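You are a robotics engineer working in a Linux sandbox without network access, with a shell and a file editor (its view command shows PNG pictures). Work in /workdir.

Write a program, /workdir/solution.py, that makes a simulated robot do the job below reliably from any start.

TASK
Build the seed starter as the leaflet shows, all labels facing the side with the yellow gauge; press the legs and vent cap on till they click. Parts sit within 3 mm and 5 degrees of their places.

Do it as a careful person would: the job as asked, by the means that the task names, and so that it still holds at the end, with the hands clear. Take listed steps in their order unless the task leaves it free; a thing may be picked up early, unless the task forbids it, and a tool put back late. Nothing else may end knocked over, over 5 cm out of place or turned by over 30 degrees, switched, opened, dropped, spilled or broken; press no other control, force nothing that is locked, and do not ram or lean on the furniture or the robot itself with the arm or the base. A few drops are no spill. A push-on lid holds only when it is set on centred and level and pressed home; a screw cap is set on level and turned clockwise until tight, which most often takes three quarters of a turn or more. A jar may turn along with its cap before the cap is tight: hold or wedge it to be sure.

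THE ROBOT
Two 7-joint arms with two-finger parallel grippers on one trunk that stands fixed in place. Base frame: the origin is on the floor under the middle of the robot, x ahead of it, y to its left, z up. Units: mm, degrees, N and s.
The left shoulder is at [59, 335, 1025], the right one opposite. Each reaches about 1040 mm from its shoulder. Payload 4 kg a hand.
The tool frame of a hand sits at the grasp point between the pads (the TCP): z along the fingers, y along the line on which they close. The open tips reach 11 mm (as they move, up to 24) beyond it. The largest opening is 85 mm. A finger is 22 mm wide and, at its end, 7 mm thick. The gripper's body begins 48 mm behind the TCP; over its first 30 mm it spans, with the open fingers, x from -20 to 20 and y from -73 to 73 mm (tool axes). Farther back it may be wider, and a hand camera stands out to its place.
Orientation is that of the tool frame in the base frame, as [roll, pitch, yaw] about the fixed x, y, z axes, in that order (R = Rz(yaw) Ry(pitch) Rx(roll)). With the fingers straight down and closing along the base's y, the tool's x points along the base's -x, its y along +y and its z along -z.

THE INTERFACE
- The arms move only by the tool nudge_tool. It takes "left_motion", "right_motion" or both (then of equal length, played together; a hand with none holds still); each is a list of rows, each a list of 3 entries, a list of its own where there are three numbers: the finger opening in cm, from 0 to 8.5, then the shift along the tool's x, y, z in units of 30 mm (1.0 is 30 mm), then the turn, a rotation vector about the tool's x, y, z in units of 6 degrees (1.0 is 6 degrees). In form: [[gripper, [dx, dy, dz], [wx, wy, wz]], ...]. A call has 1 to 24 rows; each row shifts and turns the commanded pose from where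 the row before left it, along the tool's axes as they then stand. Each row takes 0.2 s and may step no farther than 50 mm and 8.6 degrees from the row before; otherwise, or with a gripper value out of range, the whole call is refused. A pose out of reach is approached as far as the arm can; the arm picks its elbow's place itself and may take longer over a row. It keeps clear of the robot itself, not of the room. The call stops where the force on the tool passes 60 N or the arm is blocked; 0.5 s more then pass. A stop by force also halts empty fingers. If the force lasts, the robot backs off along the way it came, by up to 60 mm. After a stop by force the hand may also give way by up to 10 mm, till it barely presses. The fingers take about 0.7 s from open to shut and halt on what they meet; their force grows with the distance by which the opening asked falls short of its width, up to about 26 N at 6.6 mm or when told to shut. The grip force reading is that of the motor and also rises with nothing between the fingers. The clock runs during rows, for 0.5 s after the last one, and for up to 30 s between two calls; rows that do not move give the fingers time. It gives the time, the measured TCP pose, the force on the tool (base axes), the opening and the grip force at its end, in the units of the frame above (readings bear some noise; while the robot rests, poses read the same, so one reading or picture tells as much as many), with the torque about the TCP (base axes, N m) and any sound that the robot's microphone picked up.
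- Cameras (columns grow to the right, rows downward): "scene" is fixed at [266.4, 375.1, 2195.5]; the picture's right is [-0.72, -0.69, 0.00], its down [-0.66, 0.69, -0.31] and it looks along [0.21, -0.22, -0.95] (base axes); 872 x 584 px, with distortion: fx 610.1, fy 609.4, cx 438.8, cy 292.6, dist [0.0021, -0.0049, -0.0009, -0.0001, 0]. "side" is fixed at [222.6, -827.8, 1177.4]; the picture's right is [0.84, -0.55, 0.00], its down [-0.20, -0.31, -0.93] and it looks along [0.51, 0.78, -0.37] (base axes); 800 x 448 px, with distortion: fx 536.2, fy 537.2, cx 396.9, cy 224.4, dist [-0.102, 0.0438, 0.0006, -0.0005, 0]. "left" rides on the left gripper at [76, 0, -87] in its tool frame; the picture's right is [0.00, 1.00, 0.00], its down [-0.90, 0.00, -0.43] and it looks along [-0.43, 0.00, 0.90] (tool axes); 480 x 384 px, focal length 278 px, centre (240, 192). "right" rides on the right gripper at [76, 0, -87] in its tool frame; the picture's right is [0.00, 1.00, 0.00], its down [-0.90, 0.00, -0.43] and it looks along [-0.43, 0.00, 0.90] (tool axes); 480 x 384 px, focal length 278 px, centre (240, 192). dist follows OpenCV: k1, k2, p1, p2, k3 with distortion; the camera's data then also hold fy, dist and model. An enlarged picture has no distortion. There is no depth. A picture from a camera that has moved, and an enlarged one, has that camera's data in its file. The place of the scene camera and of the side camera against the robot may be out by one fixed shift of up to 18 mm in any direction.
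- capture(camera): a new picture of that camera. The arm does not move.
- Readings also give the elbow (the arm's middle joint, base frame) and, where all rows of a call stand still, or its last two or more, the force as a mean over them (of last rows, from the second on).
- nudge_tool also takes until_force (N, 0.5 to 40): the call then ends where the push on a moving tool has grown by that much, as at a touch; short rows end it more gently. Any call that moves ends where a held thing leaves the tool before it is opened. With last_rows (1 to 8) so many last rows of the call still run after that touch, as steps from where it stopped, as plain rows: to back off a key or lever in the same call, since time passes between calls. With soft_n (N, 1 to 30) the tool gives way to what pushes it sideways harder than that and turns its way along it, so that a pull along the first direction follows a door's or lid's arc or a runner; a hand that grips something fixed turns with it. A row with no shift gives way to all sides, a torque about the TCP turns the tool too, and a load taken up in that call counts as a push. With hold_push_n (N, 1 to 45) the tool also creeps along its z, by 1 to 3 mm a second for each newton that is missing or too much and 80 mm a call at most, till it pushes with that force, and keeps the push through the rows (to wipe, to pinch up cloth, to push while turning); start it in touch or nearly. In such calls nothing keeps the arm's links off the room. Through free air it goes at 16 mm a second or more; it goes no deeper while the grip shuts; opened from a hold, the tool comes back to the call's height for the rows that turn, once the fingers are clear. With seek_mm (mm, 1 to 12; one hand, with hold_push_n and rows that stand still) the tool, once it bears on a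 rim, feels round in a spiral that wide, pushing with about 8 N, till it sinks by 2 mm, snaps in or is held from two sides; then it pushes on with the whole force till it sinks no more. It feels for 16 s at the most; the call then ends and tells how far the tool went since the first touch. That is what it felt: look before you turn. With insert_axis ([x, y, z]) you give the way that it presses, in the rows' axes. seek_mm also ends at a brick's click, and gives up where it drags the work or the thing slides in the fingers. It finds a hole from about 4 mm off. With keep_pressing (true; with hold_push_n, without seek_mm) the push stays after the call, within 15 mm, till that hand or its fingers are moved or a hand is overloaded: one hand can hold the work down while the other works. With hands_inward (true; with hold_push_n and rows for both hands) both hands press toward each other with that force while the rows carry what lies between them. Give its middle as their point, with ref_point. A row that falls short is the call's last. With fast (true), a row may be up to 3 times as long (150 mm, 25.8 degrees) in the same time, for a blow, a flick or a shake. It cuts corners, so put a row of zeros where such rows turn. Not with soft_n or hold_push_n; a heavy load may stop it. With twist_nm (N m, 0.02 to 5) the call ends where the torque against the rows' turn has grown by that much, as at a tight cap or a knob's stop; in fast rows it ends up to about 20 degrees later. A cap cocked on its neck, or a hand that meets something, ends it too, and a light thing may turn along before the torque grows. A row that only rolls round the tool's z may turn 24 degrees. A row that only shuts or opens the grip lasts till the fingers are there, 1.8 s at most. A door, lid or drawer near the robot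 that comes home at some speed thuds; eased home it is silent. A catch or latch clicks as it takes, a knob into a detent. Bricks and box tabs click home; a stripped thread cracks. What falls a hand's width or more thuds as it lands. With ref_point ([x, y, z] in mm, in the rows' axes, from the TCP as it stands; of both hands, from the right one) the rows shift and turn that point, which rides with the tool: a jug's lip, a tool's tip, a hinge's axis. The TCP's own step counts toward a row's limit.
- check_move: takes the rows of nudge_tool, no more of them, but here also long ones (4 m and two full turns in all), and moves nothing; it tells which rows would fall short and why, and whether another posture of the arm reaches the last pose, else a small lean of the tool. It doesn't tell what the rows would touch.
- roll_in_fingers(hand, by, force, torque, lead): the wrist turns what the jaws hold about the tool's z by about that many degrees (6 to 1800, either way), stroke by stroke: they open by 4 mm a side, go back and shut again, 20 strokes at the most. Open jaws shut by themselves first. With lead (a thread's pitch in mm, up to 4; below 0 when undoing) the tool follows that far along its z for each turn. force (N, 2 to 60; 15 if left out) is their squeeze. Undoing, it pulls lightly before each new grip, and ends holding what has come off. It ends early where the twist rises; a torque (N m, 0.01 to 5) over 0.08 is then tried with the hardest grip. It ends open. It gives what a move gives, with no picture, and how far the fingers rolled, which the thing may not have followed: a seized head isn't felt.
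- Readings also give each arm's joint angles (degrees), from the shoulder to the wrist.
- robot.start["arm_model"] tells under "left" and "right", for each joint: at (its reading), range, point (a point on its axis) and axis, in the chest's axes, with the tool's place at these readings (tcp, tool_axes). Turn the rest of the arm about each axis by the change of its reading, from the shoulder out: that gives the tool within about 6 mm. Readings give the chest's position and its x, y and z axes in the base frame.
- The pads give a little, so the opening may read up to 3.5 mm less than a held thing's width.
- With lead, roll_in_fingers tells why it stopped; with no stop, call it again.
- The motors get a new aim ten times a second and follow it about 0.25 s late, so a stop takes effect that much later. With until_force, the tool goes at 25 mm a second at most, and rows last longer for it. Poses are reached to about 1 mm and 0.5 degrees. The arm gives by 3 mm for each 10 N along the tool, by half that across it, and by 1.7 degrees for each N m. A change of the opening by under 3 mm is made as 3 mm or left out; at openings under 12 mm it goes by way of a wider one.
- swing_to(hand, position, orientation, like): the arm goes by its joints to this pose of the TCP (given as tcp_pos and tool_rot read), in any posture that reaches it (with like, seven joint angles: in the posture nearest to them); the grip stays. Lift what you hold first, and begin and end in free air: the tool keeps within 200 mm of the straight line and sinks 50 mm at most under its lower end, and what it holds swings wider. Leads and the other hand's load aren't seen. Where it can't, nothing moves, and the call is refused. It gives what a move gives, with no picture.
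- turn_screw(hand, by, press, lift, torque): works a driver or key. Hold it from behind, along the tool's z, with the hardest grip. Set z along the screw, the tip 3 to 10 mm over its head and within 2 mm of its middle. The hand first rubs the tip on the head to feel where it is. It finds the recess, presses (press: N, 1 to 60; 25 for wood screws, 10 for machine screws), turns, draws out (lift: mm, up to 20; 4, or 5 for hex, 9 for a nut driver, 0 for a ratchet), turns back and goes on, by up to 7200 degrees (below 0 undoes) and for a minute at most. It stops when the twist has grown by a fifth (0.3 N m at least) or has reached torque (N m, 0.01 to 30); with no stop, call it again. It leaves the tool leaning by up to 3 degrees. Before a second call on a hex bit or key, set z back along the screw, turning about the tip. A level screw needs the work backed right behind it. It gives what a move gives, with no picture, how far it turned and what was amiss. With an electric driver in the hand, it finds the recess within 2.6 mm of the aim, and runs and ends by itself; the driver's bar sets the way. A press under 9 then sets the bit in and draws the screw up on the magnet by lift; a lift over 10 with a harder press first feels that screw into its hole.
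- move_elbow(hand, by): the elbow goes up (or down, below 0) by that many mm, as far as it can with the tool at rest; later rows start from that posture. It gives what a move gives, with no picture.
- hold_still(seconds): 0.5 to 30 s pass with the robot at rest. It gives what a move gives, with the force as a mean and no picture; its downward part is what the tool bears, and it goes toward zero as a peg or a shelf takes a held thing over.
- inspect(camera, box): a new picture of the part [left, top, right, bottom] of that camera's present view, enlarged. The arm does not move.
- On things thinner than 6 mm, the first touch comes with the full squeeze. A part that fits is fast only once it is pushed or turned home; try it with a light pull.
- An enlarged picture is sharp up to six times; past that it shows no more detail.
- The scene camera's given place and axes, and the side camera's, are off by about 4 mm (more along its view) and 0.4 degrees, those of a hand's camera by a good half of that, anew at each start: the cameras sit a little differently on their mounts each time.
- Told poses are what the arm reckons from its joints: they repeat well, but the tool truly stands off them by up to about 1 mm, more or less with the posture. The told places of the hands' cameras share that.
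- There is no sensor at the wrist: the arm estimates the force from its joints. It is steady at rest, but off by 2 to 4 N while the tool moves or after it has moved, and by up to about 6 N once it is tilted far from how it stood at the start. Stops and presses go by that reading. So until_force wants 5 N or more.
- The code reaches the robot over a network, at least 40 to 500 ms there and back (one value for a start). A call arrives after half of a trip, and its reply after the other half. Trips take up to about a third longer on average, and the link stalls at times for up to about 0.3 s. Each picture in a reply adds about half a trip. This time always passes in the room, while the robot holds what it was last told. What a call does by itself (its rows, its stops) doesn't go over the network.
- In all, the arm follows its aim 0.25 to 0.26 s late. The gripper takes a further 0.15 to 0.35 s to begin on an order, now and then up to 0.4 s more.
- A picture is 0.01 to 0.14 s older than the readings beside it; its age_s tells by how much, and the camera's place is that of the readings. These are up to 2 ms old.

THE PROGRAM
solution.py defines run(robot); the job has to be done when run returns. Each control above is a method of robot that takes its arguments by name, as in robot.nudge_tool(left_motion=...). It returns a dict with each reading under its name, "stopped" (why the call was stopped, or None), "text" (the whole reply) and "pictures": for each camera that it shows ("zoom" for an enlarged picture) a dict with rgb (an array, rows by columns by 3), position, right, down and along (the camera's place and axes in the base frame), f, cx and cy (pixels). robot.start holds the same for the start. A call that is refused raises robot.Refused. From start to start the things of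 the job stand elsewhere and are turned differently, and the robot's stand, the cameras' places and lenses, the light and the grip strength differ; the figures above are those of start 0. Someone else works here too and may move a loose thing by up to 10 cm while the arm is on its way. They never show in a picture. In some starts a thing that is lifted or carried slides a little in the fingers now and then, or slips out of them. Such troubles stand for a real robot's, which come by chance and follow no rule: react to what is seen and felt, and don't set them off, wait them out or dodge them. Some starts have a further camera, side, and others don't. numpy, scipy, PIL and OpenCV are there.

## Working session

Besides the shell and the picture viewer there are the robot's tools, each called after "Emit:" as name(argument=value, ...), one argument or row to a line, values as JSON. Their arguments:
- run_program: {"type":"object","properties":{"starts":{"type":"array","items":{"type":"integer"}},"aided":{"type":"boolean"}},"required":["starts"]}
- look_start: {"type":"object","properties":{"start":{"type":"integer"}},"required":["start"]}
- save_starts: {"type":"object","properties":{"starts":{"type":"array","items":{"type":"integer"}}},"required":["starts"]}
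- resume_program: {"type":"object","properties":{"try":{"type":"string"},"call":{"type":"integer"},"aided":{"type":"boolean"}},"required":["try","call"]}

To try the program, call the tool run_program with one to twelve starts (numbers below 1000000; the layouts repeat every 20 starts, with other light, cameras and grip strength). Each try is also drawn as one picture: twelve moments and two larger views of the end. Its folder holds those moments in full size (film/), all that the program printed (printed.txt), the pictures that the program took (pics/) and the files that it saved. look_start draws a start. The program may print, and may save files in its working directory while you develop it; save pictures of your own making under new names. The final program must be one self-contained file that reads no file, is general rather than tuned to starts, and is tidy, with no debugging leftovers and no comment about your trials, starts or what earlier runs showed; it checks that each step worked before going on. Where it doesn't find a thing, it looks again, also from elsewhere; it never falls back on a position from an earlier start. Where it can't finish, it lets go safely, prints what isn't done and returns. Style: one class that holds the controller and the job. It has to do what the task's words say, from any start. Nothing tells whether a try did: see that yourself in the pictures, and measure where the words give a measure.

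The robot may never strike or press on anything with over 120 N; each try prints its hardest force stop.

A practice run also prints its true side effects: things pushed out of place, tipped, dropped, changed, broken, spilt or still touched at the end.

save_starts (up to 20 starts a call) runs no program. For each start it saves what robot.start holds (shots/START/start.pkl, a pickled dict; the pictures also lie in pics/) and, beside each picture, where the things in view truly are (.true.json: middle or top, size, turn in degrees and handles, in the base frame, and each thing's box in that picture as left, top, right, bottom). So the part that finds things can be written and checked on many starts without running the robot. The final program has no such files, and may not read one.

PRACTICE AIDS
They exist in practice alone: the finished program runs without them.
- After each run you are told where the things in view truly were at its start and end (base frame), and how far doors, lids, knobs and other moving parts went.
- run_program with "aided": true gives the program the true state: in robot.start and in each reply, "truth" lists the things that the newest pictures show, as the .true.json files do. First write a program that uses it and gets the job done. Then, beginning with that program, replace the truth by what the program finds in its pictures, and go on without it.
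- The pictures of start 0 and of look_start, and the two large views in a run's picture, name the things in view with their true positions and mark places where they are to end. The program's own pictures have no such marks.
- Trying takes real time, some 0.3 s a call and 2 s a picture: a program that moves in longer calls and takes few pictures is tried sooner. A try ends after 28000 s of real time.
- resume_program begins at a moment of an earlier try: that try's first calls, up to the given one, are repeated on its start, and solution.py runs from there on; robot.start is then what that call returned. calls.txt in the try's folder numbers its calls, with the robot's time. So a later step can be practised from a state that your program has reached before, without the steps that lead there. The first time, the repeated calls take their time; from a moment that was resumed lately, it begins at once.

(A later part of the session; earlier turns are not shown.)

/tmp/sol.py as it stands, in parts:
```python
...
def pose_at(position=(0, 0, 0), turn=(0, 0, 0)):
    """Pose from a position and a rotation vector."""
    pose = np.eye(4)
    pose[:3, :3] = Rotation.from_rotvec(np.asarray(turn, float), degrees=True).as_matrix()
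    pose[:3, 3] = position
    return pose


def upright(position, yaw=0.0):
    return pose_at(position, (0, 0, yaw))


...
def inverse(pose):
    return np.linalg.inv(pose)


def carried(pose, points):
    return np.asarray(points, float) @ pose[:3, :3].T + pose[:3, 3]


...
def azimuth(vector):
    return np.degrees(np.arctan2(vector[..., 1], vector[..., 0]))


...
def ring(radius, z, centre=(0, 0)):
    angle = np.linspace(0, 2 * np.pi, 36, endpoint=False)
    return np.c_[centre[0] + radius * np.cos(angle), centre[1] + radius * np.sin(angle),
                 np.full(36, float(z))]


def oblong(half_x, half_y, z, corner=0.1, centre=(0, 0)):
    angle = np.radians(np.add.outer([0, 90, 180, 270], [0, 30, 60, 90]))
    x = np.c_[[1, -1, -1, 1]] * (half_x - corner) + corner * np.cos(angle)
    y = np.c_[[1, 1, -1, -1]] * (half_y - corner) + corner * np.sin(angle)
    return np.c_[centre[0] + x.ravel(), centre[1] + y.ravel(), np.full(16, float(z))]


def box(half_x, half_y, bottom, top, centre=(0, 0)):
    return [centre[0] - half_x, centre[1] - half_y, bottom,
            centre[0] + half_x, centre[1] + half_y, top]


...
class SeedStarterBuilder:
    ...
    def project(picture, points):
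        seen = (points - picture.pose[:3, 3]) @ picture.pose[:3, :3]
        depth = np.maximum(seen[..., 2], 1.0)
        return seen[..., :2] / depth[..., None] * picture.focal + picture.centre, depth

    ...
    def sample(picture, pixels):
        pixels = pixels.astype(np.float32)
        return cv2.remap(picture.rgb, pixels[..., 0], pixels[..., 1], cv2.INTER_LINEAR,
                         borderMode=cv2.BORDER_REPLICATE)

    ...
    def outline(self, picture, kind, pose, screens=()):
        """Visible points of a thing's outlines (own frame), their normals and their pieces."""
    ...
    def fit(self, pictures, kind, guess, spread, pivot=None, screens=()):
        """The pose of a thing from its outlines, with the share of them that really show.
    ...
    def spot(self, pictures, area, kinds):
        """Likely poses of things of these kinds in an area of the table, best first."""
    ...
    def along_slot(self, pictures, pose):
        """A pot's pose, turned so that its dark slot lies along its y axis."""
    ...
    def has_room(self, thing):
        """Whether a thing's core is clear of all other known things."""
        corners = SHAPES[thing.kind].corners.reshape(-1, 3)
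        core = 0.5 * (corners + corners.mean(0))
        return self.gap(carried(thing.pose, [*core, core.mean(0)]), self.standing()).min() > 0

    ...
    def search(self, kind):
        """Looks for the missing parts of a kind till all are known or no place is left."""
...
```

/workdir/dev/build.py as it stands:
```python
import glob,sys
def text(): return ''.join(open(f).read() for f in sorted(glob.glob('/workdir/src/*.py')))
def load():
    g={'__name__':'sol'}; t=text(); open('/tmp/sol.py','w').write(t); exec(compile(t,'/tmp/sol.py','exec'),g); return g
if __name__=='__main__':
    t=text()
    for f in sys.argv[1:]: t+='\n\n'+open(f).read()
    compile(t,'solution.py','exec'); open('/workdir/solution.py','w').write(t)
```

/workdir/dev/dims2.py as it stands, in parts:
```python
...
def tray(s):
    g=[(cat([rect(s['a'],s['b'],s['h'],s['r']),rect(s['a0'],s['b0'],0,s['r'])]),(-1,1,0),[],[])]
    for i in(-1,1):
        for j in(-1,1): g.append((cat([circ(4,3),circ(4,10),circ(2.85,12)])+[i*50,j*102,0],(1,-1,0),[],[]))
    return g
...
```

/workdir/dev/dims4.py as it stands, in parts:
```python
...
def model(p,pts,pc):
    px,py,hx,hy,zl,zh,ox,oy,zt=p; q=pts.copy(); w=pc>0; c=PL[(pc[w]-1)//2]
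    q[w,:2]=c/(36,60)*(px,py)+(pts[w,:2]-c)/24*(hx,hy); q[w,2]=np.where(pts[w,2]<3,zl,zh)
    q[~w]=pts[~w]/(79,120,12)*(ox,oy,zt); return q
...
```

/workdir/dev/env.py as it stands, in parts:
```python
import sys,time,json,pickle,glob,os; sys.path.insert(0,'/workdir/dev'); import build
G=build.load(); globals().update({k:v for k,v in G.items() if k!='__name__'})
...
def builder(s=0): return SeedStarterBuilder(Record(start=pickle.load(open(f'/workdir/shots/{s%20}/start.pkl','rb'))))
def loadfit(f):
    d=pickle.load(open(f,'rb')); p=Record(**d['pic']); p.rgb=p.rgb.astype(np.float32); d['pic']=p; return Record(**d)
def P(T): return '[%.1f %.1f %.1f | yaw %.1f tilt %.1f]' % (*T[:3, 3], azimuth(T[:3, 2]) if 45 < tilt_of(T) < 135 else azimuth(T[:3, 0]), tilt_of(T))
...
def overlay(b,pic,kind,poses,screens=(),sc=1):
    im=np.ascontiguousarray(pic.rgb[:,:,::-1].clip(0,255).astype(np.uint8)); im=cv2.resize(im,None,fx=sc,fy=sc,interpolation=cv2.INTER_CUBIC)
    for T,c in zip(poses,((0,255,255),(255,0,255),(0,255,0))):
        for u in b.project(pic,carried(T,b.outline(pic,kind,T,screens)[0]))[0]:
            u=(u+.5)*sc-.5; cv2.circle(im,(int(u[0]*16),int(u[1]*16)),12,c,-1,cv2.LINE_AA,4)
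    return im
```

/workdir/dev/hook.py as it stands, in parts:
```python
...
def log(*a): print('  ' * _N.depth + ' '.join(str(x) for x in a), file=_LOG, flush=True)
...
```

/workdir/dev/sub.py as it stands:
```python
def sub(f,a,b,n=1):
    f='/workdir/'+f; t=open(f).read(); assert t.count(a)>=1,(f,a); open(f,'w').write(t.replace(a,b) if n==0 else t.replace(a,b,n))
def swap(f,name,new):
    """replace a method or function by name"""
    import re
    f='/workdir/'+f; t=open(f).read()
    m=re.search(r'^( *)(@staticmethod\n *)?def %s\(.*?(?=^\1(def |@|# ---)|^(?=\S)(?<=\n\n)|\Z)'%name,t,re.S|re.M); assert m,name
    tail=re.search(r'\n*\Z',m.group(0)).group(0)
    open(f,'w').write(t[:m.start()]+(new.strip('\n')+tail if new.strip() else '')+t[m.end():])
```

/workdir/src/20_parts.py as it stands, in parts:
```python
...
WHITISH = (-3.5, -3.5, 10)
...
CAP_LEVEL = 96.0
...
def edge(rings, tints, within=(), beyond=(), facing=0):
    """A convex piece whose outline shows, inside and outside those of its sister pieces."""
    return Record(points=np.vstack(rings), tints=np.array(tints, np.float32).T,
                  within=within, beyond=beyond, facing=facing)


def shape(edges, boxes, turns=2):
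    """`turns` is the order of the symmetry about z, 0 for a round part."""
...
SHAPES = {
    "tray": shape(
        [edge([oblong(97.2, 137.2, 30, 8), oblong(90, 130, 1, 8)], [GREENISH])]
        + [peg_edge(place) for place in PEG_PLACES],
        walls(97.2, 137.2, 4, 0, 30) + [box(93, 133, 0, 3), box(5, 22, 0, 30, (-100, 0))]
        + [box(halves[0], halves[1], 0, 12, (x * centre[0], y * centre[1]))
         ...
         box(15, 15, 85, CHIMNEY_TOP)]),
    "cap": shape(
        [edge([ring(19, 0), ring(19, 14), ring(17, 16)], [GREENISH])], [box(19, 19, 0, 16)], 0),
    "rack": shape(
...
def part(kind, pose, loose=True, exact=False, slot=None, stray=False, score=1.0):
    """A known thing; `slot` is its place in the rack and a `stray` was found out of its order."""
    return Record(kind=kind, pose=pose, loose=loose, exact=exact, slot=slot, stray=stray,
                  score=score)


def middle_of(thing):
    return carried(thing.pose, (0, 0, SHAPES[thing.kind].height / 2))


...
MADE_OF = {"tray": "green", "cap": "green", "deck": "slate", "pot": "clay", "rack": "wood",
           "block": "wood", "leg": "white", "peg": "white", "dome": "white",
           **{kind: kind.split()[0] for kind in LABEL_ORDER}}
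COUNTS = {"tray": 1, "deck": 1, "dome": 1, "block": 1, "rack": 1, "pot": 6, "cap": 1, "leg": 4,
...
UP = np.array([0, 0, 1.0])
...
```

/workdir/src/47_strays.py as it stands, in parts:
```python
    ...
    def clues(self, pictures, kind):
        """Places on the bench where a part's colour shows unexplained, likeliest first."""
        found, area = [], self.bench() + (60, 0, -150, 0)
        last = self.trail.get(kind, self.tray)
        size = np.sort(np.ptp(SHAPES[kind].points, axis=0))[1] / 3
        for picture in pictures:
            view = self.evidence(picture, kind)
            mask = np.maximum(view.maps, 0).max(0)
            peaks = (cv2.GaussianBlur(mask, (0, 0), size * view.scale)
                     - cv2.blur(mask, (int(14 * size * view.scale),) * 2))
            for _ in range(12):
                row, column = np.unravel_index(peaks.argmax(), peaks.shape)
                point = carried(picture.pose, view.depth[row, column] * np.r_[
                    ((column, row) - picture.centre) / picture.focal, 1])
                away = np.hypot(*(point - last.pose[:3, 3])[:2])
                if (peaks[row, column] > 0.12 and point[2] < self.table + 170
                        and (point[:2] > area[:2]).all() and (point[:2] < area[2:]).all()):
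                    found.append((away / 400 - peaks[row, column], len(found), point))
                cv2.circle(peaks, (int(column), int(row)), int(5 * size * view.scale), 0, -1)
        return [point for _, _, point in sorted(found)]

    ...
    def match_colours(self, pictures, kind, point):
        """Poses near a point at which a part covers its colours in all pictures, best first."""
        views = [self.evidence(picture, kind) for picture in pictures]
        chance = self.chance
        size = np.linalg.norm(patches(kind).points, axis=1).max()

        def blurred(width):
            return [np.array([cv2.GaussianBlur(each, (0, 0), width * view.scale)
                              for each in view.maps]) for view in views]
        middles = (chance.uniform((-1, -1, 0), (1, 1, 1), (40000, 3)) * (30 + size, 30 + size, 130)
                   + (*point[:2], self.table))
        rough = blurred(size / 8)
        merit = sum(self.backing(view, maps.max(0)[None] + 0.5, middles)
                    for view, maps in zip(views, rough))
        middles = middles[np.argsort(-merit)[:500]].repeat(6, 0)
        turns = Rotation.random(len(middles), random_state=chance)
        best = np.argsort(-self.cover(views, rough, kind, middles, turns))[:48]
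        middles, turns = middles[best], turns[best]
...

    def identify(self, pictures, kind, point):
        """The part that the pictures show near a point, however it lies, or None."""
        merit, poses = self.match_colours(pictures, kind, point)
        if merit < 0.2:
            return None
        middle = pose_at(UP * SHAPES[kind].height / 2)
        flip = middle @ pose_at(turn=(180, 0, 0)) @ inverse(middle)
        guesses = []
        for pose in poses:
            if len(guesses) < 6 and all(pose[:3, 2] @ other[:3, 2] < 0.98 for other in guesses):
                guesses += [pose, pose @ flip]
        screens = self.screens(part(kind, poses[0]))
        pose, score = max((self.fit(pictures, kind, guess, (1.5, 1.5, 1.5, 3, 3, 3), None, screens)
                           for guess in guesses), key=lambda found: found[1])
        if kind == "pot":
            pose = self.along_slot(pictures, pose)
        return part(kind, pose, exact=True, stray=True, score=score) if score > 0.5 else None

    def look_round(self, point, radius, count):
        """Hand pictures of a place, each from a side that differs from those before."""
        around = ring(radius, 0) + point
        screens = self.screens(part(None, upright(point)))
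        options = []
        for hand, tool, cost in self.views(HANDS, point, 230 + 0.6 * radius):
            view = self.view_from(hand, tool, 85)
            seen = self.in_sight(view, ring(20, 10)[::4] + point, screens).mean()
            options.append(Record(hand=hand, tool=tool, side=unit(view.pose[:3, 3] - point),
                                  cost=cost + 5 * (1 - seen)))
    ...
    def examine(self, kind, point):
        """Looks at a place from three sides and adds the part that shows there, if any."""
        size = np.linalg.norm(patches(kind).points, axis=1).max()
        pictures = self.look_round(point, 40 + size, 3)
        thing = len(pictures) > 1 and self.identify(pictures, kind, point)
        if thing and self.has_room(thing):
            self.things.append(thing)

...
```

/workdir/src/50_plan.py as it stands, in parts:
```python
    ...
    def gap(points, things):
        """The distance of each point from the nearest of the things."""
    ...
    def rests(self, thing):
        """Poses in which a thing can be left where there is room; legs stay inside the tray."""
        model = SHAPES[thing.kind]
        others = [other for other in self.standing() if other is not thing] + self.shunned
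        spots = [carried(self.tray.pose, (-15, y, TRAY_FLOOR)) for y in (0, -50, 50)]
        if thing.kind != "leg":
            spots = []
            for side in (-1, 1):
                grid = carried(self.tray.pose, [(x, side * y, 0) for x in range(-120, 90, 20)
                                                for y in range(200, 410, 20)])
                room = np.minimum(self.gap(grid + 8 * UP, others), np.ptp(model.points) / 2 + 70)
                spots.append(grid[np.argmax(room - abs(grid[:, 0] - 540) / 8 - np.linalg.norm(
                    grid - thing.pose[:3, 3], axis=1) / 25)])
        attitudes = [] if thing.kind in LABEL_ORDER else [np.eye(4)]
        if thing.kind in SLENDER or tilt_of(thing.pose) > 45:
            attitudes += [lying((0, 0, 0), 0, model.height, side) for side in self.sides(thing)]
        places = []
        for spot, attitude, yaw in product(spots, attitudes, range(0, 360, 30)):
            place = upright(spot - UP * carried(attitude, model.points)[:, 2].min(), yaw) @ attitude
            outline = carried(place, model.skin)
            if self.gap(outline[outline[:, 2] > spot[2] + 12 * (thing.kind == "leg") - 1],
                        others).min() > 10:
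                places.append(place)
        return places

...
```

View /tmp/m.png

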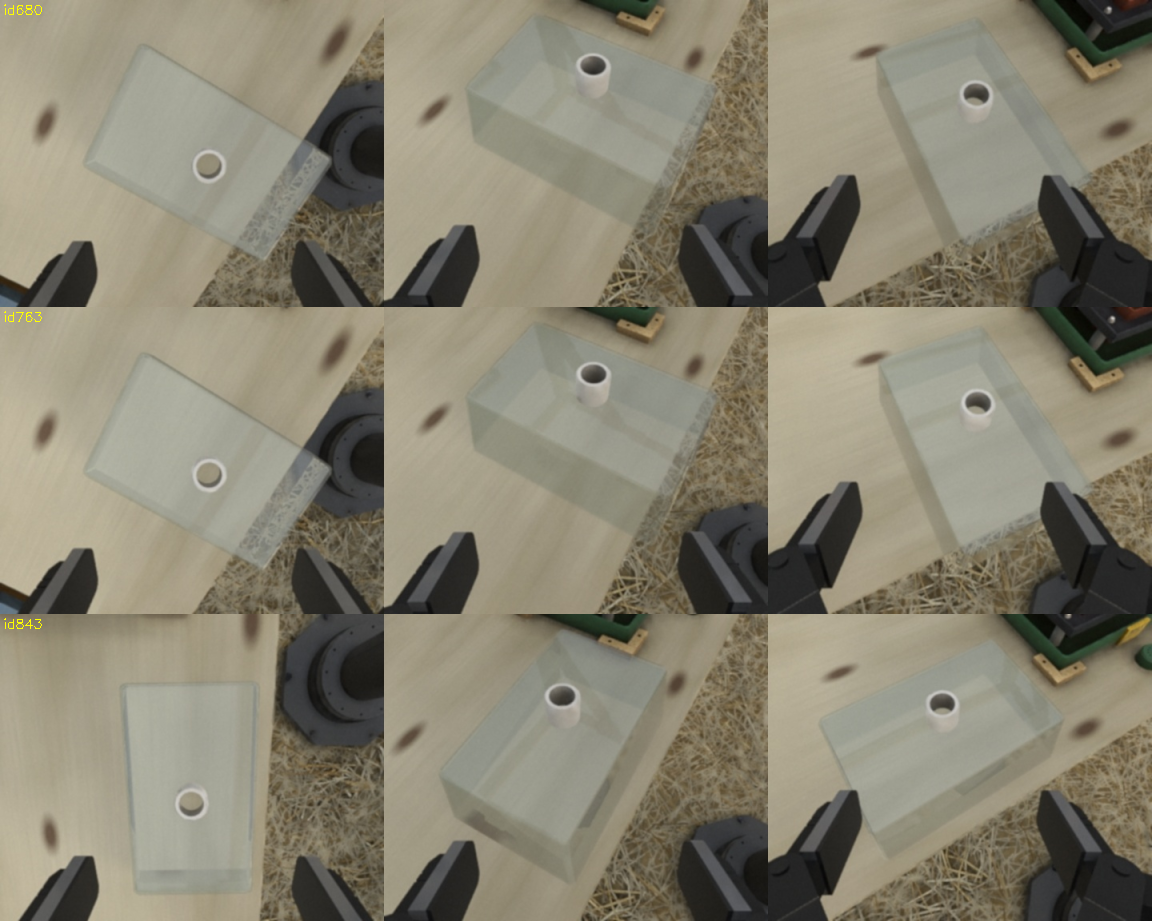

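```bash
cd /workdir && cat > /tmp/e6.py <<'E'
import sys; sys.path.insert(0,'/workdir/dev')
from sub import *
T='src/47_strays.py'
sub('src/20_parts.py','''    "cap": shape(
''','''    "chimney": shape([edge([ring(15, 0), ring(15, 25)], [WHITISH])], [box(15, 15, 0, 25)], 0),
    "cap": shape(
''')
sub('src/20_parts.py','''"leg": "white", "peg": "white", "dome": "white",
''','''"leg": "white", "peg": "white", "dome": "white", "chimney": "white",
''')
sub(T,'''        last = self.trail.get(kind, self.tray)
        size =''','''        last = self.trail.get(kind, self.tray)
        # The clear dome shows no colour but that of its chimney.
        kind, lift = ("chimney", CAP_LEVEL) if kind == "dome" else (kind, 0)
        size =''')
sub(T,'''                point = carried(picture.pose, view.depth[row, column] * np.r_[
                    ((column, row) - picture.centre) / picture.focal, 1])
''','''                ray = picture.pose[:3, :3] @ [*(((column, row) - picture.centre) / picture.focal), 1]
                point = picture.pose[:3, 3] + ray * (view.depth[row, column] + lift / ray[2])
''')
sub(T,'point[2] < self.table + 170','point[2] < self.table + 220')
sub(T,'(30 + size, 30 + size, 130)','(30 + size, 30 + size, 190)')
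sub(T,'(40000, 3)','(60000, 3)')
swap(T,'identify','''
    def identify(self, pictures, kind, point):
        """The part that the pictures show near a point, however it lies, or None."""
        merit, poses = self.match_colours(pictures, "chimney" if kind == "dome" else kind, point)
        if merit < 0.2:
            return None
        if kind == "dome":
            foot = middle_of(part("chimney", poses[0])) - CAP_LEVEL * UP
            guesses, spread = [upright(foot, yaw) for yaw in range(0, 180, 12)], (5, 5, 3, 5, 5, 5)
        else:
            middle = pose_at(UP * SHAPES[kind].height / 2)
            flip = middle @ pose_at(turn=(180, 0, 0)) @ inverse(middle)
            guesses, spread = [], (1.5, 1.5, 1.5, 3, 3, 3)
            for pose in poses:
                if len(guesses) < 6 and all(pose[:3, 2] @ other[:3, 2] < 0.98 for other in guesses):
                    guesses += [pose, pose @ flip]
        screens = self.screens(part(kind, guesses[0]))
        found = []
        for guess in guesses:
            pose, score = self.fit(pictures, kind, guess, spread, None, screens)
            sunk = self.table - 2 - carried(pose, SHAPES[kind].points)[:, 2].min()
            found.append(part(kind, pose, exact=True, stray=True, score=score - max(sunk, 0) / 10))
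        thing = max(found, key=lambda each: each.score)
        if kind == "pot":
            thing.pose = self.along_slot(pictures, thing.pose)
        return thing if thing.score > 0.5 else None
''')
sub(T,'if thing and self.has_room(thing):','if thing and (kind == "dome" or self.has_room(thing)):')
sub('src/50_plan.py','''            if self.gap(outline[outline[:, 2] > spot[2] + 12 * (thing.kind == "leg") - 1],
                        others).min() > 10:
''','''            outline = outline[outline[:, 2] > spot[2] + 12 * (thing.kind == "leg") - 1]
            if (outline[:, 0].min() > self.tray.pose[0, 3] - 195
                    and self.gap(outline, others).min() > 10):
''')
sub('src/50_plan.py','''                room = np.minimum(self.gap(grid + 8 * UP, others), np.ptp(model.points) / 2 + 70)
''','''                room = np.minimum.reduce([self.gap(grid + 8 * UP, others),
                                          grid[:, 0] - self.tray.pose[0, 3] + 230])
                room = np.minimum(room, np.ptp(model.points) / 2 + 70)
''')
E
python /tmp/e6.py; cat > dev/t_id.py <<'E'
import sys; sys.path.insert(0,'dev')
from env import *
ims=[]
for f in sys.argv[1:]:
    d=pickle.load(open(f,'rb')); b=builder(0); vars(b).update(d['state']); pics=[]
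    for p in d['pics']: p=Record(**p); p.rgb=p.rgb.astype(np.float32); pics.append(p)
    t0=time.time(); cl=b.clues(pics[:1],d['kind']); pt=d['point']
    if d['kind']=='dome' and cl: pt=cl[0]
    r=b.identify(pics,d['kind'],pt); print(f,d['kind'],d['point'].round(),[c.round() for c in cl[:3]],r and (P(r.pose),round(r.score,2)),'%.0fs'%(time.time()-t0))
    ims.append(np.hstack([overlay(b,p,d['kind'],[r.pose] if r else []) for p in pics]))
cv2.imwrite('/tmp/m.png',cv2.resize(np.vstack(ims),None,fx=.7,fy=.7))
E
python dev/t_id.py runs/016_start34/id{598,680,763,843}.pkl runs/016_start35/id335.pkl runs/016_start28/id344.pkl runs/016_start38/id297.pkl
```

```text
runs/016_start34/id598.pkl dome [544. 239. 740.] [array([584., 333., 836.]), array([505., 331., 836.]), array([589., 175., 837.])] None 3s
runs/016_start34/id680.pkl dome [559. 265. 741.] [array([468., 214., 837.]), array([631., 216., 837.]), array([628., 301., 837.])] None 4s
runs/016_start34/id763.pkl dome [559. 265. 741.] [array([467., 215., 837.]), array([631., 215., 836.]), array([628., 302., 837.])] None 4s
runs/016_start34/id843.pkl dome [545. 236. 741.] [array([585., 332., 836.]), array([505., 330., 836.]), array([590., 174., 837.])] None 3s
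runs/016_start35/id335.pkl leg [704.  20. 743.] [array([698.,  22., 743.])] ('[700.6 20.6 745.2 | yaw 29.7 tilt 0.5]', 0.84) 2s
runs/016_start28/id344.pkl pot [573. 316. 740.] [array([567., 315., 740.])] ('[551.0 287.3 758.2 | yaw 55.5 tilt 85.9]', np.float64(0.61)) 2s
runs/016_start38/id297.pkl deck [654.  61. 744.] [array([ 533., -115.,  741.])] ('[565.2 23.7 759.6 | yaw 179.4 tilt 7.7]', 0.83) 3s
```

```bash
cd /workdir && cat > /tmp/t.py <<'E'
import sys,re; sys.path.insert(0,'dev')
from env import *
b=builder(0)
def tint(p,pts,w):
    r,g,bl=np.median(np.log(b.sample(p,b.project(p,pts)[0][None])+8)[0]-w,axis=0); return np.array([r-g,bl-(r+g)/2,(r+g+bl)/3])
for d in sorted(glob.glob('runs/016_*')):
    L=open(d+'/log.txt').read().split('\n'); st=pickle.load(open(sorted(glob.glob(d+'/state*.pkl'))[0],'rb'))
    for i,l in enumerate(L):
        m=re.match(r' *(f\d+) dome ',l)
        if m and re.search('> pick dome|check_seat',L[i-1]):
            f=loadfit(f'{d}/{m[1]}.pkl'); p=f.pic; w=st['white'][p.camera]
            print(d[-2:],m[1],'chim',tint(p,carried(f.pose,ring(12.8,108.7)),w),'top',tint(p,carried(f.pose,oblong(45,85,83,20)),w),'z%.0f'%f.pose[2,3])
E
python /tmp/t.py
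```

```text
20 f171 chim [-0.05  0.15  0.41] top [-0.07  0.1   0.24] z740
20 f176 chim [-0.06  0.16  0.24] top [-0.09  0.21 -0.28] z791
20 f177 chim [-0.06  0.17  0.33] top [-0.09  0.2  -0.15] z789
20 f186 chim [-0.06  0.16  0.3 ] top [-0.09  0.21 -0.22] z789
23 f179 chim [-0.09  0.18  0.4 ] top [-0.06  0.08  0.23] z741
23 f184 chim [-0.06  0.16  0.32] top [-0.09  0.21 -0.24] z793
26 f142 chim [-0.06  0.17  0.39] top [-0.08  0.14  0.21] z742
26 f147 chim [-0.06  0.18  0.3 ] top [-0.09  0.21 -0.17] z792
31 f160 chim [-0.06  0.16  0.38] top [-0.07  0.11  0.18] z742
31 f173 chim [-0.06  0.17  0.26] top [-0.08  0.2  -0.26] z792
34 f178 chim [-0.04  0.15  0.24] top [-0.07  0.11  0.05] z741
34 f206 chim [-0.04  0.15  0.32] top [-0.06  0.11  0.1 ] z742
34 f234 chim [-0.04  0.15  0.29] top [-0.06  0.12  0.02] z742
34 f262 chim [-0.04  0.15  0.24] top [-0.06  0.12 -0.03] z742
34 f286 chim [-0.04  0.15  0.3 ] top [-0.06  0.11  0.07] z742
34 f301 chim [-0.05  0.16  0.35] top [-0.08  0.22 -0.2 ] z793
34 f302 chim [-0.05  0.16  0.39] top [-0.08  0.22 -0.15] z793
34 f319 chim [-0.05  0.16  0.35] top [-0.07  0.2  -0.21] z792
38 f149 chim [-0.04  0.14  0.36] top [-0.07  0.11  0.14] z741
38 f154 chim [-0.05  0.15  0.32] top [-0.09  0.2  -0.21] z790
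```

```bash
cd /workdir && cat > /tmp/e7.py <<'E'
import sys; sys.path.insert(0,'/workdir/dev')
from sub import *
T='src/47_strays.py'
sub('src/20_parts.py','''    "chimney": shape([edge([ring(15, 0), ring(15, 25)], [WHITISH])], [box(15, 15, 0, 25)], 0),
''','')
sub('src/20_parts.py',''' "chimney": "white",''','')
sub(T,'''        # The clear dome shows no colour but that of its chimney.
        kind, lift = ("chimney", CAP_LEVEL) if kind == "dome" else (kind, 0)
''','''        if kind == "dome":
            return [np.r_[middle_of(last)[:2], self.table + 80]]
''')
sub(T,'''                ray = picture.pose[:3, :3] @ [*(((column, row) - picture.centre) / picture.focal), 1]
                point = picture.pose[:3, 3] + ray * (view.depth[row, column] + lift / ray[2])
''','''                point = carried(picture.pose, view.depth[row, column] * np.r_[
                    ((column, row) - picture.centre) / picture.focal, 1])
''')
sub(T,'point[2] < self.table + 220','point[2] < self.table + 170')
sub(T,'(30 + size, 30 + size, 190)','(30 + size, 30 + size, 170)')
swap(T,'identify','''
    def likely_poses(self, pictures, kind, point):
        """Guesses at the pose of a part near a point, and how far they may be out."""
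        if kind == "dome":
            # It has no colour to go by, but it comes down about as it was last seen.
            yaw = azimuth(self.trail.get(kind, self.tray).pose[:3, 0])
            return [upright((point[0] + x, point[1] + y, self.table + z), yaw) for x, y, z in
                    product((-20, 0, 20), (-20, 0, 20), (0, 55, 80))], (9, 9, 8, 5, 5, 6)
        merit, poses = self.match_colours(pictures, kind, point)
        middle = pose_at(UP * SHAPES[kind].height / 2)
        flip = middle @ pose_at(turn=(180, 0, 0)) @ inverse(middle)
        guesses = []
        for pose in poses if merit > 0.2 else ():
            if len(guesses) < 6 and all(pose[:3, 2] @ other[:3, 2] < 0.98 for other in guesses):
                guesses += [pose, pose @ flip]
        return guesses, (1.5, 1.5, 1.5, 3, 3, 3)

    def identify(self, pictures, kind, point):
        """The part that the pictures show near a point, however it lies, or None."""
        guesses, spread = self.likely_poses(pictures, kind, point)
        screens = self.screens(part(kind, upright(point)))
        thing = None
        for guess in guesses:
            pose, score = self.fit(pictures, kind, guess, spread, None, screens)
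            score -= max(self.table - 2 - carried(pose, SHAPES[kind].points)[:, 2].min(), 0) / 10
            if score > (thing.score if thing else 0.5):
                thing = part(kind, pose, exact=True, stray=True, score=score)
        if thing and kind == "pot":
            thing.pose = self.along_slot(pictures, thing.pose)
        return thing
''')
E
python /tmp/e7.py; sed -i "s/    if d\['kind'\]=='dome' and cl: pt=cl\[0\]/    if d['kind']=='dome': b.trail['dome'].pose=b.trail['dome'].pose@upright((18,-25,0),9); pt=b.clues([],'dome')[0]/" dev/t_id.py; python dev/t_id.py runs/016_start34/id{598,680,843,1203}.pkl runs/016_start35/id335.pkl
```

```text
runs/016_start34/id598.pkl dome [544. 239. 740.] [array([545., 260., 820.])] ('[546.6 259.8 740.3 | yaw 0.6 tilt 0.6]', 0.82) 5s
runs/016_start34/id680.pkl dome [559. 265. 741.] [array([545., 260., 820.])] ('[546.7 260.6 740.9 | yaw 90.6 tilt 0.2]', 0.77) 5s
runs/016_start34/id843.pkl dome [545. 236. 741.] [array([545., 260., 820.])] ('[547.4 258.6 740.3 | yaw 0.7 tilt 0.6]', 0.8) 4s
runs/016_start34/id1203.pkl cap [681. -97. 899.] [array([683., -96., 899.]), array([557.,  50., 753.])] ('[679.2 -95.6 886.9 | yaw -138.0 tilt 10.2]', 1.0) 2s
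runs/016_start35/id335.pkl leg [704.  20. 743.] [array([698.,  22., 743.])] ('[700.6 20.6 745.2 | yaw 28.8 tilt 0.5]', 0.84) 2s
```

```bash
cd /workdir && python dev/build.py dev/hook.py && awk 'length>100{print FILENAME": "FNR}' src/*.py
```

```text
(no output)
```

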